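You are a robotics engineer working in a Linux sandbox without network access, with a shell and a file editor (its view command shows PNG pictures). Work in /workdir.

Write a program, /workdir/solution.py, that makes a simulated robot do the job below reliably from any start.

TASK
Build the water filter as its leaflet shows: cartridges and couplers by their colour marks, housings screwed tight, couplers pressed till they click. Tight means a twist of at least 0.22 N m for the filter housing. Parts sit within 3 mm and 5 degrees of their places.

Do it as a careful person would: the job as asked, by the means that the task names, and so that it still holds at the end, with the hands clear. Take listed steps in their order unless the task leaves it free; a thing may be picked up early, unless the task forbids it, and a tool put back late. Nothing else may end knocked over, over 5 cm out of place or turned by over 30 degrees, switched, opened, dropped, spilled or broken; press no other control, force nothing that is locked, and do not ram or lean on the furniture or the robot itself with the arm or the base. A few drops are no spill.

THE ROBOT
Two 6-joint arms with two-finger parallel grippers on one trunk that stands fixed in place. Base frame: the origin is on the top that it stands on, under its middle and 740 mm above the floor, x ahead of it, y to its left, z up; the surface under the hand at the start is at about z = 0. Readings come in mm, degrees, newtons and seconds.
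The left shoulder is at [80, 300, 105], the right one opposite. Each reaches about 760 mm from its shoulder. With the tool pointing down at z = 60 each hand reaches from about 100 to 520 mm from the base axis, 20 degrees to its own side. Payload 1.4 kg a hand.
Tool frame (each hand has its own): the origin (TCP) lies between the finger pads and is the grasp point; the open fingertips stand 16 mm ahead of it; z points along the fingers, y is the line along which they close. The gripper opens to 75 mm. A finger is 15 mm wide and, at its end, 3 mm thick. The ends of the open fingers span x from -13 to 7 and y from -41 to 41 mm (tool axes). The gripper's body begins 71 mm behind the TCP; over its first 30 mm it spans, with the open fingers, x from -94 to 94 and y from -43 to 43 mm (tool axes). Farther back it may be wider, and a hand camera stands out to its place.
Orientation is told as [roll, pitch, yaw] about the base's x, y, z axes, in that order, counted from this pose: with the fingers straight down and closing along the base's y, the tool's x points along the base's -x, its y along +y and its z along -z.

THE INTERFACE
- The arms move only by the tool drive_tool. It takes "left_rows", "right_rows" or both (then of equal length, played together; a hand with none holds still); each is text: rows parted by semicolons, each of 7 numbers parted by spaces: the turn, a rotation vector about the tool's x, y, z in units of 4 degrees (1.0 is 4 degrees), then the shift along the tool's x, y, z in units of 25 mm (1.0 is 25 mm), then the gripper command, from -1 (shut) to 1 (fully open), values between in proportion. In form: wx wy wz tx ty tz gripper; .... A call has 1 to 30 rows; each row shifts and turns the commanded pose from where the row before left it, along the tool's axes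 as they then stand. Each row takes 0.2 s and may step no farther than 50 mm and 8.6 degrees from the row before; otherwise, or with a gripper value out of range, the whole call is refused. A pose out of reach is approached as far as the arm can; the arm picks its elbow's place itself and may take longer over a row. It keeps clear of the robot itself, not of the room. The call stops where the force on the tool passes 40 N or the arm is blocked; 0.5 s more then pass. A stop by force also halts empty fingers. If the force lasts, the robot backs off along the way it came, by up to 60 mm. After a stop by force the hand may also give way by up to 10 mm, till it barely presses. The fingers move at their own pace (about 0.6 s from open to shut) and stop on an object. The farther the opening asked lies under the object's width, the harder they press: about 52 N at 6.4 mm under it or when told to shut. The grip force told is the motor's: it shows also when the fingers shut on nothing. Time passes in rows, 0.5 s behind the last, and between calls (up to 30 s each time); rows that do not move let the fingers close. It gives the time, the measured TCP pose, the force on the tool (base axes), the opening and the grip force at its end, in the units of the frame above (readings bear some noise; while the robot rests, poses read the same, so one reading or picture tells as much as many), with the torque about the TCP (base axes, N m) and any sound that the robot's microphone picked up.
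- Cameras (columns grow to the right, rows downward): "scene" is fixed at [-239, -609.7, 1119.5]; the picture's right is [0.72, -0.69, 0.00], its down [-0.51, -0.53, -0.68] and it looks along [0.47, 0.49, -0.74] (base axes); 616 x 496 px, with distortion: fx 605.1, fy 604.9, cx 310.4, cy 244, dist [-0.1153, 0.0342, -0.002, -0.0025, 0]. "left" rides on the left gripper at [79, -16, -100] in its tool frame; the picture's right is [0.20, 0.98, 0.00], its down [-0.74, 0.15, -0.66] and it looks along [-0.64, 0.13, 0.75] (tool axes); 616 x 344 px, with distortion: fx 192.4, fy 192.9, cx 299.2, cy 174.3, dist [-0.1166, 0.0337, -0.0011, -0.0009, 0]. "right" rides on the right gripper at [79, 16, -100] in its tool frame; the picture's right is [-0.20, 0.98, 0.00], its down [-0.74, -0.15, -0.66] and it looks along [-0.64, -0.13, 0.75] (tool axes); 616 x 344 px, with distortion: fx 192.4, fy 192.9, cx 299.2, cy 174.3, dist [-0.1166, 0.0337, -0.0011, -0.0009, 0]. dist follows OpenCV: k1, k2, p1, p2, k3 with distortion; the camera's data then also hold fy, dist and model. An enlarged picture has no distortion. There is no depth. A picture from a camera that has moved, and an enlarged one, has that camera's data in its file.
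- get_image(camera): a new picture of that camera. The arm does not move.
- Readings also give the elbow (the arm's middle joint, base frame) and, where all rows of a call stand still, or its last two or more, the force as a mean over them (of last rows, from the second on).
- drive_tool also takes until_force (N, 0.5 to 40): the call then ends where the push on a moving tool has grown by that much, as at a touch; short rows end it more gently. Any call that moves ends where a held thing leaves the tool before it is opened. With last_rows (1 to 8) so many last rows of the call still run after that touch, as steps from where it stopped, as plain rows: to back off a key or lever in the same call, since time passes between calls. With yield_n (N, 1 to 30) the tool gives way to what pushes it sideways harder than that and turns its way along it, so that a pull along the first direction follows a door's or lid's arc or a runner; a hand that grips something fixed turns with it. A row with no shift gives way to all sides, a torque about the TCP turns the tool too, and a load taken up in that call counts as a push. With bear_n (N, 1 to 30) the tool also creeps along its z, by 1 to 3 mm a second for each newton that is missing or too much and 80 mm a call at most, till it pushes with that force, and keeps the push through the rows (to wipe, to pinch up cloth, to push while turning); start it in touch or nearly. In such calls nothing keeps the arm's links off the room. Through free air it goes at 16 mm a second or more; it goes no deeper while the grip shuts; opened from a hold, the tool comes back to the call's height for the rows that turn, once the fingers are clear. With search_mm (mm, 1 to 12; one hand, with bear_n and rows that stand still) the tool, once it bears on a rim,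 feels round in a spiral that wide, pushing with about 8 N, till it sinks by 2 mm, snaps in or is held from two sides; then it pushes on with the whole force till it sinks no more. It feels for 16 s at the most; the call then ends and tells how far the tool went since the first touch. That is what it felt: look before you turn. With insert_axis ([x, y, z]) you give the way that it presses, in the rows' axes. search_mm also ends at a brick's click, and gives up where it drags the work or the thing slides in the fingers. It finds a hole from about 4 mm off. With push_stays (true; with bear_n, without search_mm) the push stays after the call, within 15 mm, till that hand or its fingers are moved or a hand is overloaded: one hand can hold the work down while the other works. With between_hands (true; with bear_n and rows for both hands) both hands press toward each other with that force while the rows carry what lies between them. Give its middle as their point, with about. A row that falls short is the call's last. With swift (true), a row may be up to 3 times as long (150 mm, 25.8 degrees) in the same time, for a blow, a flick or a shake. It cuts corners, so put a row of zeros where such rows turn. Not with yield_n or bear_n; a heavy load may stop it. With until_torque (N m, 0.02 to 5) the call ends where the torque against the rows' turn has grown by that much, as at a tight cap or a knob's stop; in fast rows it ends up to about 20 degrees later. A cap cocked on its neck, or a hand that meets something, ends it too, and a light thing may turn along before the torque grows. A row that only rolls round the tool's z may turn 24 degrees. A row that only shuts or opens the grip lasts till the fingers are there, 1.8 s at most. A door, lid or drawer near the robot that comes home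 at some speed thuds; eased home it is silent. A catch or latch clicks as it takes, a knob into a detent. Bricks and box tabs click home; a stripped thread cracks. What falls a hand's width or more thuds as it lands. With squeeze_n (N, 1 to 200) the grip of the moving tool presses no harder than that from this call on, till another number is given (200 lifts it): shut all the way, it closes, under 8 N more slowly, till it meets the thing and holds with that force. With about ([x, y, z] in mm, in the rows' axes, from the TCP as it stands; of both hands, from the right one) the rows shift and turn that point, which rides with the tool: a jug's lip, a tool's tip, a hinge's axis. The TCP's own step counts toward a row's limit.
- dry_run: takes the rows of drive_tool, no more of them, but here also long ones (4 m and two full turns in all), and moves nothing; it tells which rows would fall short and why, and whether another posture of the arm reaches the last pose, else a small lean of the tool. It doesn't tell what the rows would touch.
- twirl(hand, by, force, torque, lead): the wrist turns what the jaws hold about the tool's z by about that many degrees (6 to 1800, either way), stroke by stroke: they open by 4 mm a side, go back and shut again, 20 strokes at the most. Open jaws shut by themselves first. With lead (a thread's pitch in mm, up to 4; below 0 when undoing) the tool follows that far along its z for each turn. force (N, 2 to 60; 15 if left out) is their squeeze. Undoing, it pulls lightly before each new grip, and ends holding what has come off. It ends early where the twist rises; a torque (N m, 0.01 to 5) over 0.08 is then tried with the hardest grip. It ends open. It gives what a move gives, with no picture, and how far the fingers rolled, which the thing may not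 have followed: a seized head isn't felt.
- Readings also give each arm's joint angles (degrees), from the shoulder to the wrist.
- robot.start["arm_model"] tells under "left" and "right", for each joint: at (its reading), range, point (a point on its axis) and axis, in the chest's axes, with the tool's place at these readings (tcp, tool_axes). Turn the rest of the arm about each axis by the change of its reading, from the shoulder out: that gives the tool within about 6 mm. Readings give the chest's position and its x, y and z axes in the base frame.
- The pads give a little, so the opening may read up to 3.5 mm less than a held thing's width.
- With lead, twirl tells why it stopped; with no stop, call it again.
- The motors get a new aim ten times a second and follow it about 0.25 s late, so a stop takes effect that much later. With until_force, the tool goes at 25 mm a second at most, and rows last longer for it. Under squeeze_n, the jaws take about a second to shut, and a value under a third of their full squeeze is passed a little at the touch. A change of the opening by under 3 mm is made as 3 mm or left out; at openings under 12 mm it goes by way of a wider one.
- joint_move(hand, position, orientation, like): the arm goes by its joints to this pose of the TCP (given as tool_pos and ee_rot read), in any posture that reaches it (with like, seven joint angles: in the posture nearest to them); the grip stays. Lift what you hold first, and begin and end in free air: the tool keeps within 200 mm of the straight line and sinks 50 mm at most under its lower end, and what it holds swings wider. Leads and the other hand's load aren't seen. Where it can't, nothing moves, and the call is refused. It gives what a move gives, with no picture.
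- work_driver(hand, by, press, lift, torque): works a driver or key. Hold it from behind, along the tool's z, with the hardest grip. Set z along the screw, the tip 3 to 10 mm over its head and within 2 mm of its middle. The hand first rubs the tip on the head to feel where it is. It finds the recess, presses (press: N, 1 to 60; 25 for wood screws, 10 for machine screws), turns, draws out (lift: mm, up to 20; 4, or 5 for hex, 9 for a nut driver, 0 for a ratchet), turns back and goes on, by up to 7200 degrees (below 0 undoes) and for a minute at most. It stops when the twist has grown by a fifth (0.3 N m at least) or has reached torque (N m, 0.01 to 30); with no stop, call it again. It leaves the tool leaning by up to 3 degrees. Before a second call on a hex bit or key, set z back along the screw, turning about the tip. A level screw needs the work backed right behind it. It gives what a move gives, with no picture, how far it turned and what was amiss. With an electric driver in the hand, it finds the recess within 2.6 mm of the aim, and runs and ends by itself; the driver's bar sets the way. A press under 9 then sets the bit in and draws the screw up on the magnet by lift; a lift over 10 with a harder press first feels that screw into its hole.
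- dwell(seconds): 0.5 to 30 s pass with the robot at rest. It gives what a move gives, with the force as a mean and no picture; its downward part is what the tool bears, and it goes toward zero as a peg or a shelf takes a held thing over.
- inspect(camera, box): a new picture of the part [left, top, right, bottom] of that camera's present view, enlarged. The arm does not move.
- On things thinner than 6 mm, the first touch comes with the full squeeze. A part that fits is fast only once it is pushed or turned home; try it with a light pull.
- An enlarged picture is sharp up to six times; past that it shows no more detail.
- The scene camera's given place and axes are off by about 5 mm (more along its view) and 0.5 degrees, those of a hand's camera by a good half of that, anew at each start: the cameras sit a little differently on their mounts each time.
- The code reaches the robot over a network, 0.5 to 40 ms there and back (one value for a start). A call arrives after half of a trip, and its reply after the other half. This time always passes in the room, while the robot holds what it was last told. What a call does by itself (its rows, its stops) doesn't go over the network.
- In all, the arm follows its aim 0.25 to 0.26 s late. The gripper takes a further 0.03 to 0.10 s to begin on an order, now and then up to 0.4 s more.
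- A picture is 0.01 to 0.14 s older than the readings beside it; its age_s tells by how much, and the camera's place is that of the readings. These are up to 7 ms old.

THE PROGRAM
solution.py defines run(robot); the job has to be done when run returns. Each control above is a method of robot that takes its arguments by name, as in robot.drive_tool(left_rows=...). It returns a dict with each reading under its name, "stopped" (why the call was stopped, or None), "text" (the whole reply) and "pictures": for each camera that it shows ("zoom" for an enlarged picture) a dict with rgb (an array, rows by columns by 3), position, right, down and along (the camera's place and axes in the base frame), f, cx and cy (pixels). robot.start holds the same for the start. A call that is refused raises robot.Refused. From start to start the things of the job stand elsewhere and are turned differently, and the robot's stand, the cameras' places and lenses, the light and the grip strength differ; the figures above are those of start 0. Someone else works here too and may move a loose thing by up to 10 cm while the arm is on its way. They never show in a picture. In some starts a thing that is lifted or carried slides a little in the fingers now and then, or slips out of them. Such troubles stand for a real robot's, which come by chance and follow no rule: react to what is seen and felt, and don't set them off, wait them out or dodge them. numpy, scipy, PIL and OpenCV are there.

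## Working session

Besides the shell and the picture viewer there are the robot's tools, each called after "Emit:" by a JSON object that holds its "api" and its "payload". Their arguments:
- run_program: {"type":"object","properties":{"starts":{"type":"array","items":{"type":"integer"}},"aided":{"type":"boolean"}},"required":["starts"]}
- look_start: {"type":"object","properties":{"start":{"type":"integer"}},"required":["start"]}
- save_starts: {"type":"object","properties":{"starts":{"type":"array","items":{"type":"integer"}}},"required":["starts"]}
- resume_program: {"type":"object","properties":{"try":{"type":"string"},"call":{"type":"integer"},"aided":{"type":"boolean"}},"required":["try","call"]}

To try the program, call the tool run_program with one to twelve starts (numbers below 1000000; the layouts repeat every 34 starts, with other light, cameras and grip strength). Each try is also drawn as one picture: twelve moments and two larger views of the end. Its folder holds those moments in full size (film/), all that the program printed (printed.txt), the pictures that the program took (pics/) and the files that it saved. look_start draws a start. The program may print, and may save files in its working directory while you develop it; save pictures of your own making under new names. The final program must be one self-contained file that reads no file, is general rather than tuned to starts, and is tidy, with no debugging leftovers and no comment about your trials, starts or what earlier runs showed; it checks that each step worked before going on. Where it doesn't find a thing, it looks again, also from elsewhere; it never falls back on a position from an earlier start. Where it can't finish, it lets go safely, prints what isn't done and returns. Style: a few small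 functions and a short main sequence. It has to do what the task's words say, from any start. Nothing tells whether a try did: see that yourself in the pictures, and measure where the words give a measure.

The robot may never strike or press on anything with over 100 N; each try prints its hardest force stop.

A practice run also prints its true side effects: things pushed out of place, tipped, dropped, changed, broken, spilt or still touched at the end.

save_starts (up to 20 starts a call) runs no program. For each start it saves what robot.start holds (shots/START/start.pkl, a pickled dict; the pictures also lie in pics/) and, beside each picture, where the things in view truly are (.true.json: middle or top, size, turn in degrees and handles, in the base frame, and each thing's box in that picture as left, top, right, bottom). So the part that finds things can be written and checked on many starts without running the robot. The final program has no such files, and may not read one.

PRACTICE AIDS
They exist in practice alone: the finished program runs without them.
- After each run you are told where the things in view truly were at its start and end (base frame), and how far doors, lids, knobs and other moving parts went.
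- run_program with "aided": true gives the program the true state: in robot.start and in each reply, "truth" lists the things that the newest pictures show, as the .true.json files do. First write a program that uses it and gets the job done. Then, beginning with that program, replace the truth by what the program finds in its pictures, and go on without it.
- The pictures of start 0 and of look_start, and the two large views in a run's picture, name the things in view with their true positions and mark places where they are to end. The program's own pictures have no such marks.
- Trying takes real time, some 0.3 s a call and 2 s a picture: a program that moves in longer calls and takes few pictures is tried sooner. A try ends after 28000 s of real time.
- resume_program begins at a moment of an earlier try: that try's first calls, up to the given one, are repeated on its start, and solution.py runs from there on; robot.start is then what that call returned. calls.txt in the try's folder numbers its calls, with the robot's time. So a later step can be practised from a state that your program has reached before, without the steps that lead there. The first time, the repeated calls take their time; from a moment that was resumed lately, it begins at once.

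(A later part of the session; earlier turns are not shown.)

```bash
cd /workdir; cat src/7_moves.py src/8_job.py
```

```text
# ------------------------------------------------------- taking and putting

SQUEEZE = {'ring': 10, 'cartridge': 25, 'housing': 30, 'coupler': 40}
# Heights above the base: at which a part meets what it goes over, at which it is let go, at which it then rests.
MOUTH = {'ring': 14.5, 'cartridge': 19, 'housing': 12, 'coupler': 23}
LET_GO = {'ring': 14.5, 'cartridge': 0, 'housing': 9, 'coupler': 5}
REST = {'ring': 0, 'cartridge': 0, 'housing': 9, 'coupler': 5}
PITCH, TURNS, SCREWED = 3, 720, 3       # the housing's thread, the degrees that it runs, its height when tight
TIGHT = 0.42                            # N m over what free turning reads; 0.22 are asked for


def fit_base(bench, view):
    """The base's pose as a view has it."""
    others = bench.things(bench.base, bench.board, bench.fittings, *bench.seated())
    whole, spread = bench.assembly(), (8, 8, 5, 1, 1, 2)
    starts = search(view, [whole], 12, others, spread=spread)[0], fit(view, whole, spread, others)[0]
    base, score = max((fit(view, start.at(start.T @ shift(x)), spread, others, (4, 3, 2, 2))
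                       for start in starts for x in (-3.5, 0, 3.5)), key=lambda found: found[1])
    if score < LIKELY:
        raise Trouble('the base is no longer in its place')
    return base.T


def see_base(bench, view):
    """The base's pose as a hand's camera sees it, which holds for that hand's posture."""
    T = fit_base(bench, view)
    bench.move_base(around(bench.base.T[:3, 3], twist(gap(bench.base.T, T) * (1, 1, 0, 0, 0, 1))) @ bench.base.T)
    return T


def see_held(arm, view=None):
    """Measures how the held part sits between the fingers; it may have slid or swung along the pads."""
    view = (view or arm.look(apply(arm.T @ arm.hold, arm.held.points), 15)).within(arm.T)
    part, meant = arm.held.at(arm.hold), inv(arm.grasp.T)
    square = around(meant[:3, 3], twist(gap(meant, arm.hold) * (1, 0, 1, 0, 1, 0))) @ meant
    kept, score = fit(view, part, (1, 1, 1, 0.3, 0.1, 0.3), (), (3, 2, 2))
    fits = [(kept, score + 0.04)]
    for T in (square, square @ shift(z=-7), square @ shift(z=7), turn(y=-10) @ square, turn(y=10) @ square):
        coarse, _ = fit(view, part.at(T), (5, 0.02, 5, 0.02, 8, 0.02), (), (12, 9, 7, 5, 3), 0.7)
        fits.append(fit(view, coarse, (2, 1, 2, 1, 2, 1)))
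    found, score = max(fits, key=lambda fitted: fitted[1])
    if score < FAINT or arm.opening < EMPTY:
        raise Trouble(f'the {part.name} is not seen in the hand')
    arm.hold = aligned(found.T, arm.hold)
    return found, score


def approach(bench, arm, part, grasp, where):
    """Brings the open fingers around a part that should be in the pose where."""
    bench.make_way(arm)
    part.T, arm.work, arm.width = where, part, grasp.opening
    bench.travel(arm, arm.solve(backed(where @ grasp.T, 60)))
    for distance, least in ((20, LIKELY), (0, FAINT)):
        if not bench.confirm(part, arm, least):
            raise Trouble(f'the {part.name} is no longer in its place')
        if norm(part.centre - part.at(where).centre) > 18 or lean(part.T, where) > 12:
            bench.just_seen = part
            raise Trouble(f'the {part.name} lies elsewhere')
        goal = backed(part.T @ grasp.T, distance)
        arm.settle(goal, 1.8 + distance / 10, tries=5, height=1 if part.kind == 'ring' else 0.5)


def pick(bench, arm, part, grasp, where):
    """Grips a part and lifts it."""
    approach(bench, arm, part, grasp, where)
    arm.grip(0, SQUEEZE[part.kind])
    arm.held, arm.hold, arm.grasp, arm.source = part, inv(arm.T) @ part.T, grasp, part.T
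    part.fast, part.turned, posture = False, 0, arm.q
    arm.withdraw(raised(arm.T, max(40, RISE[part.kind] * (bench.floor(part.centre) == BASE_TOP))))
    try:
        see_held(arm)
    except Trouble:
        if arm.opening < EMPTY or abs(arm.opening - grasp.width) > 4:       # else the fingers only hide it
            arm.awkward.append(posture)
            raise


def let_go(arm, opening):
    """Opens the fingers and draws them back."""
    if arm.held:
        arm.held.T, arm.held = arm.T @ arm.hold, None
    arm.grip(opening)
    arm.withdraw(backed(arm.T, 60))


def put_down(bench, arm, poses):
    """Puts the held part on the table, in one of some poses."""
    part, where = arm.held, best_pose(bench, arm, poses)
    bench.travel(arm, arm.solve(raised(where, 40) @ inv(arm.hold)))
    with contextlib.suppress(Trouble):
        see_held(arm)
    arm.settle(raised(where, 14) @ inv(arm.hold), 2.5, tries=3)
    arm.glide(raised(where, -6) @ inv(arm.hold), 4)
    arm.relax()
    let_go(arm, arm.grasp.opening)
    bench.confirm(part, arm)


def align(bench, arm, goal, height, within=0.8):
    """Brings the held part to a height above a pose that is told in the base's axes; gives the base's pose."""
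    for bound in within * np.array([1.6, 1.6, 1.6, 2, 2.5, 3.5, 5]):
        view = arm.look(np.vstack([apply(arm.T @ arm.hold, arm.held.points), apply(bench.base.T, goal[:3, 3])]), 60)
        see_held(arm, view)
        view.screens.append(arm.held.at(arm.T @ arm.hold))
        base = see_base(bench, view)
        if arm.settle(arm.above(base @ goal @ inv(arm.hold), height), within, arm.hold[:3, 3], 5) < bound:
            return base
    raise Trouble(f'the {arm.held.name} cannot be lined up')


def hook_on(bench, arm, grasp, goal):
    """Lowers a ring's far side beside the neck and pulls it close, so that the ring can drop home."""
    out = np.array([0, -2 * np.sign(grasp.aside), 0])
    base = align(bench, arm, goal @ shift(*out) @ grasp.dip, 9)
    arm.check(arm.dip(9.5))
    arm.settle(shift(*(base @ goal)[:3, :3] @ (-1.4 * out)) @ arm.T, 1.2, tries=2)


def slip_on(bench, arm, goal):
    """Lowers the held part over its spigot, neck or nipple till it rests."""
    kind = arm.held.kind
    if kind == 'housing':
        base = align(bench, arm, raised(goal, 88), 8, 2)
        arm.check(arm.glide(base @ raised(goal, 12) @ inv(arm.hold), 6))
    for _ in range(3):
        base = align(bench, arm, raised(goal, MOUTH[kind] - LET_GO[kind]), 7)
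        arm.check(arm.dip(11))
        for height in np.linspace(MOUTH[kind] - LET_GO[kind] - 4, -8, 4)[1:]:
            arm.check(arm.glide(base @ raised(goal, height) @ inv(arm.hold), 4, give=12))
        arm.relax()
        if (inv(base @ goal) @ arm.T @ arm.hold)[2, 3] < 6:
            return
        arm.withdraw(raised(arm.T, 10))
    raise Trouble(f'the {arm.held.name} does not go on')


def sits(bench, part, seat, arm=None):
    """Looks whether a part rests in a seat, and notes its pose."""
    before, part.T, part.seat, part.lost = part.T, None, None, True
    view = bench.look(apply(bench.base.T @ seat, part.points), 60, arm)
    view = view.within(fit_base(bench, view) @ inv(bench.base.T))
    there, others = part.at(bench.base.T @ seat), bench.things()
    guesses = [there] + [part.at(before)] * (before is not None)
    if part.kind == 'ring':
        hanging = [shift(0, y, 6.5) @ turn(x=-15) for y in (4, 14, 24)]
        guesses += [part.at(there.T @ spin @ T) for spin in SPINS[::2] for T in hanging]
    home, score = fit(view, there, (1.5, 1.5, 0.3 if part.kind == 'ring' else 3, 0.5, 0.5, 1), others)
    elsewhere = search(view, guesses, 8, others, 6, (8, 8, 2, 3, 3, 1))
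    found, score = max((home, score + 0.05), elsewhere, key=lambda fitted: fitted[1])
    off, ray = found.centre - there.centre, found.centre - view.eye
    off -= ray * np.clip(off[:2] @ ray[:2] / (ray[:2] @ ray[:2]), -0.012, 0.012)       # its distance is less sure
    part.T, part.lost = found.T, score < LIKELY + 0.05
    if not part.lost and norm(off[:2]) < 3 and -8 < off[2] < 4.5 and lean(there.T, found.T) < 5:
        part.seat, part.T = seat, there.T
    return part.seat is not None


def tuck_in(bench, ring, seat):
    """Pinches the low side of a ring that hangs askew to the neck, so that its high side slips over."""
    arm, grasp, where = plan_pinch(bench, ring, bench.base.T @ seat)
    goal, arm.width = inv(bench.base.T) @ where @ grasp.T, grasp.opening
    bench.make_way(arm)
    bench.travel(arm, arm.solve(raised(bench.base.T @ goal, 40)))
    for _ in range(2):
        arm.settle(arm.above(see_base(bench, arm.look(ring.cloud, 60)) @ goal, 22), 1.2, tries=4)
    arm.check(arm.dip(23))
    arm.grip(0, 15)
    arm.relax()
    let_go(arm, 18)
    if not sits(bench, ring, seat, arm):
        raise Trouble('the ring does not sit right')


def carry(bench, move, seat):
    """Makes a move: to the seat, or to the table for a new grip."""
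    _, part, arm, grasp, start, ends, seating = move
    pick(bench, arm, part, grasp, start)
    if not seating:
        return put_down(bench, arm, ends)
    goal = inv(bench.base.T) @ best_pose(bench, arm, ends, True)
    bench.travel(arm, arm.solve(raised(bench.base.T @ goal @ grasp.dip, RISE[part.kind]) @ inv(arm.hold)))
    if part.kind == 'ring':
        hook_on(bench, arm, grasp, goal)
    else:
        slip_on(bench, arm, goal)
    let_go(arm, grasp.opening)
    if not sits(bench, part, seat, arm):
        raise Trouble(f'the {part.name} does not sit right')


def screw(bench, housing, chance):
    """Turns a housing down, stroke by stroke, till it takes the twist."""
    arm, grasp, start, span = plan_strokes(bench, housing, chance)
    approach(bench, arm, housing, grasp, start)
    start, before, free, firm = housing.T, housing.turned, [], False

    def path(*angles):
        sunk = PITCH / 360 * (min(housing.turned, TURNS) - min(before, TURNS))
        poses = start @ shift(z=-sunk) @ hinge(2, -np.array(angles)) @ grasp.T
        return arm.solve(poses, np.sign(arm.solve(poses[-1]) - arm.q))

    def twist_felt():
        return arm.felt('ft_torque')[2] - np.median(free or 0.2)

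    while housing.turned < max(before, TURNS) + 400:
        arm.grip(0, 45 if firm else 25)
        if abs(arm.opening - grasp.width) > 6:
            raise Trouble('the fingers missed the knob')
        if firm:
            for angle in range(2, 32, 2):
                arm.check(arm.follow(path(angle, angle, angle), give=15))
                if tight := twist_felt() > TIGHT:
                    break
            firm = False
        else:
            stopped = arm.follow(path(*range(5, span + 1, 5)), give=15, until_torque=0.3)
            tight, firm = False, bool(stopped) or twist_felt() > 0.2
            free += [] if firm else [arm.felt('ft_torque')[2]]
        angle = -heading(inv(start) @ arm.T @ inv(grasp.T))
        if tight and housing.turned < 0.7 * TURNS:
            arm.follow(path(*np.linspace(angle, -10, 8)), give=15)
            raise Trouble('the housing binds before it is down')
        housing.turned += max(angle, 5)
        housing.fast = housing.turned > 180
        arm.relax()
        if tight:
            housing.seat = shift(housing.seat[0, 3], 0, SCREWED)
            return let_go(arm, grasp.opening)
        arm.grip(grasp.opening)
        arm.check(arm.follow(path(*np.linspace(angle, 0, int(abs(angle) / 7) + 3)[1:])))
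        arm.resync()
        arm.settle(arm.pose(path(0)[0]), 2.5, tries=3, height=0.9)
    housing.fast, housing.turned = False, 0.7 * TURNS
    raise Trouble('the housing does not get tight')


def press(bench, coupler, chance):
    """Pushes a coupler down, harder and harder, till it clicks."""
    if coupler.fast:
        return
    arm, grasp, where = plan_press(bench, coupler, chance)
    approach(bench, arm, coupler, grasp, where)
    arm.grip(0, 50)
    q = arm.q
    for force in range(9, 49, 3):
        if coupler.fast or arm.felt('force')[2] > 37 or arm.send([q - force * arm.yielding(q)] * 3, give=30):
            break
    arm.relax()
    let_go(arm, grasp.opening)
    if not coupler.fast:
        raise Trouble(f'the {coupler.name} did not click')


# ------------------------------------------------------------------ the job

def set_aside(bench, arm):
    """Lifts the held part clear and puts it on the table."""
    part = arm.held
    with contextlib.suppress(Trouble):
        height = (arm.T @ arm.hold)[2, 3] - BASE_TOP - LET_GO[part.kind]
        arm.withdraw(raised(arm.T, np.clip(RISE[part.kind] - height, 10, 120)))
    if arm.opening > EMPTY:
        source = [arm.source[None]] * (bench.floor(arm.source[:3, 3]) < BASE_TOP)
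        put_down(bench, arm, np.vstack(source + resting_states(bench, part)))


def free_hand(bench, arm):
    """Puts down what a hand holds, and takes it out of the way."""
    if arm.parked:
        return
    arm.relax()
    if (part := arm.held) and not part.fast:
        for _ in range(3):
            with contextlib.suppress(Trouble):
                if arm.held and arm.opening > EMPTY:
                    set_aside(bench, arm)
        if arm.held:
            arm.held, part.T, part.lost = None, None, True
            let_go(arm, arm.grasp.opening)
    elif part or bench.clearance(arm, arm.balls(arm.q[None], arm.opening))[0] < 25:
        with contextlib.suppress(Trouble):
            let_go(arm, max(arm.width, min(arm.opening + 16, OPEN)))
    bench.park(arm)


def persist(bench, step, *arguments, tries=8):
    """Tries a step till it works; after a setback the hands are freed and the base is looked for anew."""
    for setbacks in range(tries):
        try:
            if bench.upset:
                for arm in bench.arms:
                    free_hand(bench, arm)
                if bench.base.T is not None:
                    bench.find_base()
                bench.upset = False
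            return step(bench, *arguments, setbacks)
        except (Trouble, ValueError, bench.robot.Refused) as trouble:
            last, bench.upset = trouble, True
    raise Trouble(last)


def look_round(bench, _):
    bench.find_board()
    bench.find_base()
    for ring, x in zip(bench.parts, RESTS):
        ring.T = bench.board.T @ shift(x, -105, REST_TOP)
        bench.confirm(ring, least=ring.sure)
    bench.survey([])


def calibrate(bench, arm, _):
    before = bench.base.T
    bench.calibrate(arm)
    bench.find_base()
    if norm(gap(before, bench.base.T)) > 5:
        raise Trouble('the base was moved')


def examine(bench, part, seat):
    """Looks at a seat from one place after another, till it is clear how a part lies there."""
    for _, arm in bench.outlooks([apply(bench.base.T @ seat, part.points)], 60):
        with contextlib.suppress(Trouble):
            if sits(bench, part, seat, arm) or arm and not part.lost:
                return


def secure(bench, chance):
    """A housing that lies near the board's edge would roll off at the first jolt: it is put somewhere safe."""
    housings = [part for part in bench.parts if part.kind == 'housing' and not part.lost]
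    housing = min(housings, key=lambda part: rolling_room(bench, part), default=None)
    if housing and rolling_room(bench, housing) < 75:
        move = plan(bench, housing, bench.base.T @ shift(z=LET_GO['housing']), chance, direct=False)
        if move.cost < 20:
            carry(bench, move, None)


def install(bench, name, x, chance):
    """Gets a part of that name into its place along the base."""
    parts = [part for part in bench.parts if part.name == name]
    kind = parts[0].kind
    seat = shift(x, 0, REST[kind])

    def away(part):
        return 40 if part.T is None else norm((part.T - bench.base.T @ seat)[:2, 3])

    if chance and away(nearest := min(parts, key=away)) < 45 and (nearest.seat is None or not nearest.fast):
        examine(bench, nearest, seat)
    for _ in range(4):
        if part := next((p for p in parts if p.seat is not None and p.seat[0, 3] == x), None):
            fasten = {'housing': screw, 'coupler': press}.get(kind)
            return fasten(bench, part, chance) if fasten else None
        choice = [part for part in parts if not part.lost and away(part) < 45]
        if choice and kind == 'ring' and away(choice[0]) < 22:
            return tuck_in(bench, choice[0], seat)
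        if not choice:
            bench.refresh()
            if bench.missing():
                bench.survey([part for part in parts if part.lost], chance)
            choice = [part for part in parts if part.seat is None and not part.lost]
            if any(away(part) < 45 for part in choice):
                raise Trouble(f'a {name} lies at that place already')
        moves = [plan(bench, part, bench.base.T @ shift(x, 0, LET_GO[kind]), chance) for part in choice]
        carry(bench, cheapest(moves, f'no {name} can be found and brought to its place'), seat)
    raise Trouble(f'the {name} could not be gripped so that it goes on')


def jobs_of(bench):
    """What the leaflet asks for, in its order: a part's name and its place along the base."""
    colours = max(itertools.permutations(range(3)), key=lambda order: bench.marks[range(3), order].sum())
    return ([('black ring', x) for x in NECKS] + [(f'{CARTRIDGES[c]} cartridge', x) for c, x in zip(colours, NECKS)]
            + [('white housing', x) for x in NECKS] + [(f'{colour} coupler', x) for colour, x in NIPPLES.items()])


def work_off(bench, kind, done):
    """One step of the leaflet: all parts of a kind. A job that fails is tried again after the others."""
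    for _ in range(3):
        for name, x in jobs_of(bench):
            if name.endswith(kind) and (name, x) not in done:
                try:
                    persist(bench, install, name, x, tries=6)
                    done.add((name, x))
                except Trouble as trouble:
                    last = trouble
    if any(job[0].endswith(kind) for job in set(jobs_of(bench)) - done):
        raise last


def run(robot):
    bench, done = Bench(robot), set()
    try:
        for arm in bench.arms:
            arm.rise()
        persist(bench, look_round)
        for arm in bench.arms:
            persist(bench, calibrate, arm)
        with contextlib.suppress(Trouble):
            persist(bench, secure, tries=3)
        for kind in KINDS:
            work_off(bench, kind, done)
    except (Trouble, robot.Refused) as trouble:
        print(f'Stopped: {trouble}. Not done:', ', '.join(job[0] for job in jobs_of(bench) if job not in done))
    for arm in bench.arms:
        with contextlib.suppress(Trouble, robot.Refused):
            free_hand(bench, arm)
```

```bash
cd /workdir; cat src/5_bench.py; cat dev/hook.py
```

```text
# --------------------------------------------------------------- the bench

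LIKELY, FAINT = 0.27, 0.19                      # scores of a fit: for what is expected, and the least
PARKS = np.array([(swing, tip, 40, 25 - tip, 90, 0) for swing, tip in
                  ((-45, -5), (-45, 15), (-90, -5), (-140, -5), (-140, 15), (-140, 30))], float)
GROUND = np.mgrid[30:700:10, -640:760:10, 20:21].reshape(3, -1).T.astype(float)


class Bench:
    """What is known of the things on the table, and how the arms get about among them."""

    def __init__(self, robot):
        self.robot, self.scene, self.random = robot, Camera(robot, 'scene'), np.random.default_rng(0)
        self.arms = [Arm(robot, 'left', 1), Arm(robot, 'right', -1)]
        self.base, self.board, self.fittings = make_base(), make_board(), make_fittings()
        self.leaflet, self.stand, self.parts = make_leaflet(), make_stand(), make_parts()
        self.marks = np.zeros((3, 3))           # how much the mark at each neck looks like each cartridge
        self.just_seen = None                   # a part that a hand has just seen from close by
        self.upset = False                      # something has gone wrong, and the hands are not yet clear

    def things(self, *but):
        """All that is on the table, where it was last seen."""
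        held = [arm.held for arm in self.arms]
        return [t for t in (self.base, self.board, self.fittings, self.leaflet, self.stand, *self.parts)
                if t.T is not None and t not in but and t not in held]

    def seated(self):
        return [part for part in self.parts if part.seat is not None]

    def loose(self):
        return [part for part in self.parts if part.seat is None]

    def missing(self):
        return [part for part in self.parts if part.lost]

    def assembly(self):
        """The base with what sits on it, as one thing."""
        tubes = [type(s)(s.z0 + z, s.z1 + z, s.outer, None if part.kind == 'ring' else s.colour, s.inner, x, y)
                 for part in self.seated() for x, y, z in [part.seat[:3, 3]] for s in part.solids]
        return Thing('base', self.base.solids + tubes, self.base.T)

    def move_base(self, T):
        self.base.T = T
        for part in self.seated():
            part.T = T @ part.seat

    def floor(self, point):
        """The height of what a part would lie on."""
        for thing, top in ((self.base, BASE_TOP), (self.fittings, REST_TOP), (self.board, BOARD_TOP)):
            if thing.distance(np.array([[*point[:2], top - 2]]))[0] < 0:
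                return top
        return 0

    def grounded(self, part, eye):
        """A part moved along the line of sight till it rests on what is under it."""
        sunk = self.floor(part.centre) - part.T[2, 3] if part.upright else max(
            self.floor(point) + s.outer - point[2] for s in part.solids for point in [apply(part.T, s.points.mean(0))])
        return part.at(along_sight(part.T, eye, sunk if abs(sunk) < 11 or part.cloud[:, 2].min() < -3 else 0))

    def clearance(self, arm, balls, *but, limit=40):
        """The least gap, up to a limit, between each set of balls and its surroundings."""
        centres, radii = balls[..., :3].reshape(-1, 3), balls[..., 3].ravel()
        gaps = np.minimum(centres[:, 2] - radii, limit)
        near = np.tile(np.arange(balls.shape[-2]) < balls.shape[-2] - UPPER_ARM, len(radii) // balls.shape[-2])
        for thing in [*self.things(*but), *(other.body for other in self.arms if arm not in (other, None))]:
            low, high = thing.bounds
            outside = np.maximum(low - centres, centres - high).max(1)
            close = np.flatnonzero((outside - radii < gaps) & (near | (thing is not self.stand)))
            gaps[close] = np.minimum(gaps[close], thing.distance(centres[close]) - radii[close])
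        hand, shoulder = balls[..., :-WHOLE_ARM, None, :], balls[..., None, -UPPER_ARM:-2, :]
        own = norm(hand[..., :3] - shoulder[..., :3], axis=-1) - hand[..., 3] - shoulder[..., 3]
        return np.minimum(gaps.reshape(balls.shape[:-1]).min(-1), own.min((-1, -2)))

    def travel(self, arm, goal):
        """Takes an arm to joint angles on a way that keeps clear of everything."""
        if leeway(goal) < 0:
            raise Trouble(f'out of reach of the {arm.name} arm')
        if arm.parked:
            arm.swing(ALOFT)
            arm.parked = False
        ends = self.clearance(arm, arm.balls(np.array([arm.q, goal]), arm.width, True))
        t = np.linspace(0, 1, 28)
        wanted = np.minimum(28, np.minimum(ends[0] + 150 * t, ends[1] + 150 * (1 - t)))
        curve = np.array([(1 - t) ** 3, 3 * t * (1 - t) ** 2, 3 * t * t * (1 - t), t ** 3]).T
        knots, best = np.linspace(arm.q, goal, 4)[None], (np.inf, None)
        for scatter in (0, 12, 20, 20, 10, 30, 10, 5):
            if scatter:
                knots = np.repeat(best[1][None], 40, 0)
                knots[:, 1:3] += scatter * (self.random.normal(size=(40, 2, 6)) - (0, 0.3, 0.2, 0, 0, 0))
            paths = curve @ knots
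            lack = np.maximum(wanted - self.clearance(arm, arm.balls(paths, arm.width, True)), 0).max(1)
            lack += 1000 * (leeway(paths).min(1) < min(3, leeway(arm.q), leeway(goal)) - 0.01)
            costs = lack + 0.02 * norm(np.diff(paths, axis=1), axis=2).sum(1)
            if costs.min() < best[0]:
                best = costs.min(), knots[costs.argmin()], lack[costs.argmin()]
            if best[2] < 3:
                break
        if best[2] > 16:
            raise Trouble(f'no free way for the {arm.name} arm')
        arm.lag = (arm.lag + (-FRICTION, FRICTION)) / 2
        arm.sweep(curve @ best[1])

    def park(self, arm, elsewhere=False):
        """Swings an arm aside, to where it hides the least from the scene camera."""
        watch = np.mgrid[150:600:30, -450:560:30, 30:31].reshape(3, -1).T
        if elsewhere or not arm.parked:
            goal = min((q for q in PARKS if abs(q[0] - arm.q[0]) > 20 or not arm.parked),
                       key=lambda q: Balls(arm.balls(q, OPEN)).hides(watch, self.scene.T[:3, 3]).sum())
            if not arm.parked:
                self.travel(arm, ALOFT)
            arm.swing(goal)
            arm.parked = True

    def make_way(self, arm):
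        self.park(self.arms[arm is self.arms[0]])

    def vantages(self, arm, points):
        """Joint angles with the hand high up and its camera on the points."""
        q = self.random.uniform((-50, -25, 45, -20, 45, -100), (100, 45, 140, 84, 140, 100), (20000, 6))
        eyes = arm.pose(q) @ arm.mount
        good = arm.camera.covers(points, eyes).all(-1) & (leeway(q) > 8)
        good &= norm(eyes[:, :3, 3] - points.mean(0), axis=1) < 430
        good &= moved(inv(eyes), np.r_[points.mean(0), 0][None])[:, 0, 1] < -40       # clear of the fingers
        q = q[good][:1500]
        q = q[(arm.balls(q, OPEN)[:, :-UPPER_ARM] @ (0, 0, 1, -1)).min(1, initial=999) > 175]
        return q[self.clearance(arm, arm.balls(q, OPEN), limit=45) >= 45] if len(q) else q

    def look(self, points, margin, arm=None):
        """A view from a hand's camera, or from the scene camera."""
        if arm:
            return arm.look(points, margin)
        return self.scene.look(points, margin, [other.body for other in self.arms])

    def outlooks(self, patches, margin=110):
        """Looks at patches of the table from one place after another; yields views and whose they are."""
        for elsewhere in (False, True):
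            for arm in self.arms:
                self.park(arm, elsewhere)
            yield [self.look(patch, margin) for patch in patches], None
        for arm in self.arms:
            for patch in patches:
                if patch[:, 1].mean() * arm.side > -120 and len(q := self.vantages(arm, patch)):
                    arm.width = OPEN
                    self.travel(arm, q[norm(q - arm.q, axis=1).argmin()])
                    yield [self.look(patch, margin, arm)], arm
            self.park(arm)

    def find_board(self):
        """Finds the board, and levels the scene camera by it."""
        guess = self.board.at(shift(365, 40) @ turn(z=-90))
        guesses = [guess.at(guess.T @ shift(x) @ turn(z=a)) for x in range(-220, 221, 20) for a in (-2, 0, 2)]
        for (view,), arm in self.outlooks([guess.cloud]):
            board, score = search(view, guesses, 55, tries=8, spread=(30, 30, 8, 0.005, 0.005, 3))
            if score > LIKELY and not arm:
                break
        else:
            raise Trouble('the board is not in sight')
        self.scene.gain = self.scene.gain * colour_gain(view.rgb)
        self.board.T = self.fittings.T = shift(*board.T[:2, 3]) @ turn(z=heading(board.T))
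        self.scene.fix = self.board.T @ inv(board.T) @ self.scene.fix
        guess = self.leaflet.at(self.board.T @ shift(0, 176))
        self.leaflet.T = search(self.look(guess.cloud, 50), [guess], 60, spread=(30, 30, 0.5, 0.1, 0.1, 2))[0].T

    def find_base(self):
        middle, whole = self.board.T @ shift(0, 35, BASE_TOP), self.assembly()
        others = self.things(self.base, *self.seated())
        guesses = [whole.at(middle @ turn(z=a + end)) for a in range(-32, 33, 4) for end in (0, 180)]
        for (view,), arm in self.outlooks([guesses[16].cloud]):
            base, _ = search(view, guesses, 150, others)
            base, score = search(self.look(base.cloud, 15, arm), [base], 15, others)
            if score > 1.5 * LIKELY:
                T = along_sight(base.T, view.eye, BASE_TOP - base.T[2, 3])
                return self.move_base(shift(*T[:3, 3]) @ turn(z=heading(T)))
        raise Trouble('the filter base is not in sight')

    def read_marks(self, view, T):
        """Adds what a view shows of the colour marks on the base."""
        points = apply(T, [(x, -39, 0.2) for x in NECKS])
        rgb = view.sample(points, cv2.blur(view.rgb, (3, 3)))
        hidden = np.any([thing.hides(points, view.eye) for thing in (self.base.at(T), *view.screens)], axis=0)
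        seen = view.shows(view.project(points)) & ~hidden
        self.marks += seen[:, None] * np.array([likeness(colour, rgb) for colour in CARTRIDGES]).T

    def guesses(self, part, point):
        """The ways in which a part can rest around a point."""
        x, y, floor = point[0], point[1], self.floor(point)
        if part.kind == 'ring':
            return [standing(part, x, y, floor)]
        turns = range(0, 180 if part.kind == 'cartridge' else 360, 15)
        return [standing(part, x, y, floor)] + [lying(part, x, y, floor, angle) for angle in turns]

    def hints(self, view, part):
        """Places where a view has the part's colour without a known reason; for a thin ring, places all over."""
        if part.kind == 'ring':
            rests = apply(self.board.T, [(x, -105, REST_TOP) for x in RESTS])
            points = np.vstack([rests, GROUND[(GROUND % 60 == 0)[:, :2].all(1)]])
            yield from points[view.shows(view.project(points))]
            return
        blur = 6 * view.f * max(-view.T[2, 2], 0.3) / view.eye[2]
        like = cv2.GaussianBlur(likeness(part.colour, view.rgb), (0, 0), blur)
        values = view.sample(GROUND, like) * view.shows(view.project(GROUND))
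        for thing in [*self.things(part, self.board, self.base), *view.screens]:
            some = np.flatnonzero(values > 0.08)
            values[some] *= ~thing.hides(GROUND[some] + (GROUND[some] - view.eye) / 50, view.eye)
        for _ in range(7):
            if values.max() > 0.08:
                yield (point := GROUND[values.argmax()])
                values[norm(GROUND - point, axis=1) < 55] = 0

    def overlaps(self, thing, part):
        """Would a part there be inside the leaflet, or be another one that is known already?"""
        twins = [other for other in self.parts if other is not part and other.kind == part.kind and not other.lost]
        return self.leaflet.distance(thing.centre[None])[0] < 0 or any(
            other.distance(thing.centre[None])[0] < 0.5 * part.radius for other in twins)

    def close_look(self, part, guess, arm=None, reach=15):
        """The best fit of a part near a guess, and its score."""
        view, others = self.look(guess.cloud, reach + 5, arm), self.things(part)
        found, score = search(view, [guess], reach, others)
        if score < part.sure + 0.1 and part.seat is None:
            other, better = search(view, self.guesses(part, guess.centre), reach + 25, others)
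            if better > max(score + 0.05, part.sure):
                found, score = other, better
        found = found.at(aligned(found.T, guess.T))
        return found if arm else self.grounded(found, view.eye), 0 if self.overlaps(found, part) else score

    def confirm(self, part, arm=None, least=LIKELY):
        """Looks closely at where a part should be; notes its pose, or that it is gone."""
        found, score = self.close_look(part, part, arm, 10 if arm else 15)
        part.lost = score < least
        part.T = part.T if part.lost else found.T
        return not part.lost

    def seek(self, views, parts, arm, sure):
        """Looks for parts of one kind and colour all over some views; a find needs a score over sure."""
        part, fits, close = parts[0], [], []
        for view in views:
            for point in self.hints(view, part):
                found, score = search(view, self.guesses(part, point), part.length / 2 + 35, self.things(), 3)
                if score > sure / 2 and (part.kind != 'cartridge' or filling(view, found) > 0.25):
                    fits.append((found, score))
        for found, _ in sorted(fits, key=lambda fitted: -fitted[1]):
            fresh = all(norm(found.centre - other.centre) > 15 for other, _ in close) and not self.overlaps(found, part)
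            if fresh and len(close) < len(parts) + 2:
                close.append(self.close_look(part, found, arm))
        for found, score in sorted(close, key=lambda fitted: -fitted[1]):
            if parts and score > sure and not self.overlaps(found, parts[0]):
                part = parts.pop(0)
                part.T, part.lost = found.T, False

    def survey(self, wanted, setbacks=0):
        """Looks for the parts whose places are not known, till the wanted ones are found.

        The longer these have been sought, the fainter they may show."""
        y = self.board.centre[1]
        patches = [box((x - 50, x + 50), (y + side - 50, y + side + 50), (0, 40)).points
                   for x, side in ((450, -330), (450, 330), (220, -330), (220, 330), (250, 0))]
        for views, arm in self.outlooks(patches, 180):
            for part in self.missing():
                part.T = None
            for name in sorted({part.name for part in self.missing()}):
                parts = [part for part in self.missing() if part.name == name]
                ease = 0.07 * min(setbacks, 4) * (parts[0] in wanted)
                self.seek(views, parts, arm, parts[0].sure * (1 - ease))
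            if not any(part.lost for part in wanted):
                break

    def refresh(self):
        """Checks by the scene camera that the loose parts have stayed in their places."""
        bodies, known, self.just_seen = [arm.body for arm in self.arms], self.just_seen, None
        for part in self.loose():
            if not part.lost and part is not known and self.scene.covers(part.cloud).all():
                hidden = [thing.hides(part.cloud, self.scene.T[:3, 3]) for thing in (*bodies, *self.things(part))]
                if np.any(hidden, axis=0).mean() < 0.2:
                    self.confirm(part)

    def calibrate(self, arm):
        """Learns an arm's errors from its views of the base, and where its fingers are."""
        self.make_way(arm)
        arm.errors, arm.lens = np.zeros((4, 6)), np.eye(4)
        q = self.vantages(arm, self.base.cloud[::9])
        chosen, samples, fingers = [q[norm(q[:, 4:] - (90, 0), axis=1).argmin()]], [], []
        for _ in range(13):
            self.travel(arm, chosen[-1])
            view = arm.look(self.base.cloud, 15 if len(samples) > 2 else 50)
            guesses = [self.base.at(self.base.T @ turn(z=a)) for a in ((0,) if len(samples) > 2 else (-5, 0, 5))]
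            base, score = search(view, guesses, 25 if len(samples) > 2 else 80,
                                 self.things(self.base, self.board, self.fittings), spread=(30, 30, 20, 4, 4, 6))
            if score > LIKELY:
                samples.append((arm.q, arm.play, inv(arm.T @ arm.lens) @ base.T))
                arm.adjust(samples, self.base.T)
                self.read_marks(view, base.T)
            if len(fingers) < 3:
                fingers.append(arm.finger_offset())
            if len(samples) == 9:
                break
            chosen.append(q[cdist(q, chosen).min(1).argmax()])
        arm.lens = shift(*-np.median(fingers, axis=0))
        if len(samples) < 6 or arm.adjust(samples, self.base.T) > 3:
            raise Trouble(f'the {arm.name} arm could not be calibrated')






# ------------------------------------------------------------ dev only
import pickle, time, traceback, os, functools
np.set_printoptions(precision=2, suppress=True, linewidth=170)
_n, _print, BENCH, QUIET, VERBOSE = [0], print, [], [], False
def print(*a, **k):
    with open('log.txt', 'a') as f: _print(*a, file=f)
def clock(): return max(a.reply['clock'] for a in BENCH[0].arms) if BENCH else 0
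def draw(view, things, others=(), txt=''):
    im = np.ascontiguousarray(np.clip(view.rgb, 0, 255).astype('u1'))
    for t in things:
        p, u, n, c, _ = outline(view, t, [*others, *view.screens])
        if len(u) == 0: continue
        d, w = match_edges(view, u, n, c, 2)
        for a, b, e in zip(u, w, d): cv2.circle(im, (int(a[0] + .5), int(a[1] + .5)), 1, (0, 255, 0) if b > .3 and abs(e) < 1.5 else (255, 0, 255), -1)
    _n[0] += 1
    cv2.putText(im, f'{_n[0]} {txt}', (4, 20), 0, .6, (255, 255, 0), 2)
    cv2.imwrite(f'f{_n[0]:03d}.jpg', im[..., ::-1], [1, 80])
def plain(t):
    if isinstance(t.solids[0], Balls): return ('balls', np.c_[t.solids[0].centres, t.solids[0].radii], t.T)
    if t.name == 'fingers': return ('fingers', 2 * abs(t.points[:, 1]).min() - .4, t.T)
    if t.name == 'base': return ('base', [(p.name, p.seat) for p in BENCH[0].seated()] if len(t.solids) > 14 else [], t.T)
    return (t.name, None, t.T)
def dump(kind, view, thing, others):
    jpg = cv2.imencode('.jpg', np.clip(view.rgb / 1.3, 0, 255).astype('u1'), [1, 93])[1]
    pickle.dump(dict(kind=kind, jpg=jpg, f=view.f, middle=view.middle, T=view.T, screens=[plain(t) for t in view.screens],
                     thing=plain(thing), others=[plain(t) for t in others]), open(f'v{_n[0] + 1:03d}.pkl', 'wb'))
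_search = search
def search(view, guesses, reach, others=(), tries=4, spread=None):
    t, s = _search(view, guesses, reach, others, tries, spread)
    if tries != 3 and not QUIET:
        dump('search', view, guesses[0], others); draw(view, [t], others, f'{t.name} {s:.2f}')
        print(f'  f{_n[0]} {t.name} n{len(guesses)} s{s:.2f} at', t.centre.round(1), 'moved', (t.centre - guesses[0].centre).round(1), 'lean %.1f' % lean(t.T, np.eye(4)))
    return t, s
_note = Arm.note
def note(self, reply):
    new = reply is not getattr(self, 'reply', None); _note(self, reply)
    if new and reply is not self.robot.start and (reply['stopped'] or 'short' in reply['text'] or 'heard' in reply['text']):
        extra = ' | '.join(l for l in reply['text'].splitlines() if not l.startswith(('left_', 'right_', 'chest', 'clock', 'left joints', 'right joints')))
        print('   !', self.name, reply['clock'], 'aim-q', self.aim - self.q, 'F', reply[self.name + '_force'], extra[:300])
Arm.note = note
_jump = Arm.jump
_send = Arm.send
def send(self, aims, give=5, **o):
    self.before = None; r = _send(self, aims, give, **o)
    if r == 'it fell short': print('   ! short', self.name, 'q', self.q, 'aim-q', self.before, 'goal', aims[-1], len(aims))
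    return r
Arm.send = send
def jump(self, q):
    self.before = self.aim - self.q
    try: _jump(self, q)
    except self.robot.Refused as e: print('   ! refused', self.name, str(e)[:150]); raise
Arm.jump = jump
def save(b, name):
    st = dict(arms=[(a.errors, a.lens, a.aim, a.width, a.lag, a.mount, a.camera.lens, a.camera.gain, a.hold, b.parts.index(a.held) if a.held else None) for a in b.arms],
              scene=(b.scene.T, b.scene.fix, b.scene.gain, b.scene.lens), T=[t.T for t in (b.base, b.board, b.fittings, b.leaflet, *b.parts)],
              seat=[p.seat for p in b.parts], turned=[p.turned for p in b.parts], flags=[(p.lost, p.fast) for p in b.parts], held=[(a.grasp.__dict__ if a.grasp else None, a.source) for a in b.arms], clock=clock(), marks=b.marks, parked=[a.parked for a in b.arms], random=b.random)
    slim = lambda lens: {**lens, 'rgb': np.zeros(lens['rgb'].shape, 'u1')[:1, :1], 'shape': lens['rgb'].shape}
    st['arms'] = [(*s[:6], slim(s[6]), *s[7:]) for s in st['arms']]; st['scene'] = (*st['scene'][:3], slim(st['scene'][3]))
    pickle.dump(st, open(name + '.pkl', 'wb'))
def load(robot, path):
    st = pickle.load(open(path, 'rb'))
    fat = lambda lens: {**lens, 'rgb': np.zeros(lens['shape'], 'u1')} if 'shape' in lens else lens
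    robot.start['pictures'] = dict(scene=fat(st['scene'][3]), left=fat(st['arms'][0][6]), right=fat(st['arms'][1][6]))
    b = Bench(robot)
    for a, s, parked in zip(b.arms, st['arms'], st['parked']):
        a.errors, a.lens, a.aim, a.width, a.lag, a.mount, a.camera.lens, a.camera.gain, a.hold, held = s
        a.camera.lens = fat(a.camera.lens); a.held = None if held is None else b.parts[held]; a.note(robot.start); a.parked = parked
    b.scene.T, b.scene.fix, b.scene.gain, _ = st['scene']; b.marks, b.random = st['marks'], st['random']
    for t, T in zip((b.base, b.board, b.fittings, b.leaflet, *b.parts), st['T']): t.T = T
    for p, s, f in zip(b.parts, st["seat"], st.get("flags", [(T is None, False) for T in st["T"][4:]])): p.seat, (p.lost, p.fast) = s, f
    return b
_init = Bench.__init__
def init(self, robot): _init(self, robot); BENCH[:] = [self]
Bench.__init__ = init
_see_held = see_held
def see_held(arm, view=None):
    view = view or arm.look(apply(arm.T @ arm.hold, arm.held.points), 15); h = arm.hold; dump('held', view.within(arm.T), arm.held.at(h), [])
    try: t, s = _see_held(arm, view)
    except Trouble: draw(view.within(arm.T), [arm.held.at(h)], (), 'held lost'); print(f'  f{_n[0]} held lost, opening', arm.opening); raise
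    draw(view.within(arm.T), [t], (), f'held {t.name} {s:.2f}')
    print(f'  f{_n[0]} held {t.name} s{s:.2f} change', gap(h, arm.hold).round(1), 'opening', arm.opening)
    return t, s
_see_base = fit_base
def fit_base(b, view):
    others = b.things(b.base, b.board, b.fittings, *b.seated()); A = b.assembly(); dump('base', view, A, others); QUIET.append(1); T0 = b.base.T
    try: T = _see_base(b, view)
    except Trouble: draw(view, [A], others, 'base lost'); print(f'  f{_n[0]} base lost'); raise
    finally: QUIET.pop()
    s = fit(view, A.at(T), [1e-3] * 6, others, (2,))[1]
    draw(view, [A.at(T)], others, 'base %.2f' % s); print(f'  f{_n[0]} base s{s:.2f} change', gap(T0, T).round(1))
    return T
def snap(b, points, margin, txt='', arm=None):
    v = b.look(np.atleast_2d(points), margin, arm); draw(v, [], (), txt); print(f'  f{_n[0]} snap', txt)
def state(arm, txt=''):
    r, h = arm.reply, arm.name
    print(f"   {txt} t={r['clock']} p", arm.T[:3, 3].round(1), 'F', r[h + '_force'], 'M', r[h + '_ft_torque'], 'open', r[h + '_opening'], r[h + '_grasp_force'], 'lead', arm.aim - arm.q)
_settle, _nudge = Arm.settle, Arm.nudge
def nudge(self, step):
    q = self.q; _nudge(self, step); self.tries += 1
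    if VERBOSE: print('       nudge', step, 'did', self.q - q)
def settle(self, T, within=0.8, point=(0, 0, 0), tries=8, height=.35):
    self.tries = 0; s = _settle(self, T, within, point, tries, height); print('     settle %.1f' % s, self.tries, 'miss', gap(T @ shift(*point), self.T @ shift(*point)).round(1)); return s
Arm.settle, Arm.nudge = settle, nudge
_relax = Arm.relax
def relax(self):
    if not hasattr(self, 'tries') or sys._getframe(1).f_code.co_name != 'settle': state(self, 'relax ' + sys._getframe(1).f_code.co_name)
    _relax(self)
import sys
Arm.relax = relax
def truth(b, *names, cam='scene'):
    r = b.robot.get_image(camera=cam)
    for t in r.get('truth', []):
        if any(n in t['name'] for n in names): print('      truth', t['name'], t['centre'], 'yaw', t.get('yaw'), 'tilt', t.get('tilt'), t.get('foot_top_z'))
def logged(f, tell):
    @functools.wraps(f)
    def g(*a, **k):
        print(f'[{clock():.0f}s cpu{time.process_time():.0f}] {f.__name__}', tell(*a, **k))
        try: r = f(*a, **k)
        except Exception as e:
            if not hasattr(e, 'told'):
                e.told = 1; print(f'[{clock():.0f}s] TROUBLE in {f.__name__}: {type(e).__name__} {str(e)[:200]}', '<', ' < '.join(t.name for t in traceback.extract_tb(e.__traceback__)[:0:-1]))
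            raise
        if r is not None: print(f'    {f.__name__} ->', r)
        return r
    return g
def tell_install(b, name, x, k):
    _s[0] += 1; save(b, f's{_s[0]:02d}'); return f'{name} x={x} setbacks={k} state s{_s[0]:02d} at {clock()}'
_s = [0]
install = logged(install, tell_install)
carry = logged(carry, lambda b, m, s: f'{m.part.name} at {m.part.centre.round()} up={m.part.upright} {m.arm.name} h{m.grasp.T[2, 3]:.0f} tilt {m.grasp.tilt} cost {m.cost:.1f} ' + ('seat' if m.seating else f'-> table {m.ends[0][:3, 3].round()} up={m.ends[0][2, 2] > .9}'))
_screw = screw
def screw(b, h, c):
    try: _screw(b, h, c)
    finally: print('    screw turned %.0f' % h.turned)
screw, press, free_hand = logged(screw, lambda *a: ''), logged(press, lambda *a: ''), logged(free_hand, lambda b, a: a.name)
secure, tuck_in, examine = (logged(f, lambda *a: '') for f in (secure, tuck_in, examine))
look_round, calibrate = logged(look_round, lambda *a: ''), logged(calibrate, lambda b, a, k: a.name)
Bench.survey = logged(Bench.survey, lambda b, w, k=0: [p.name for p in b.missing()])
Bench.find_base = logged(Bench.find_base, lambda b: '')
_sits = sits
def sits(b, part, seat, arm=None):
    r = _sits(b, part, seat, arm); print('    sits', part.name, r); return r
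_run = run
def run(robot):
    try: _run(robot)
    except Exception: print(traceback.format_exc())
    b = BENCH[0]; print(f'[{clock():.0f}s cpu{time.process_time():.0f}] END', b.marks.round(1).tolist())
    for a in b.arms: print(a.name, a.errors.round(1).tolist(), a.lens[:3, 3])
```

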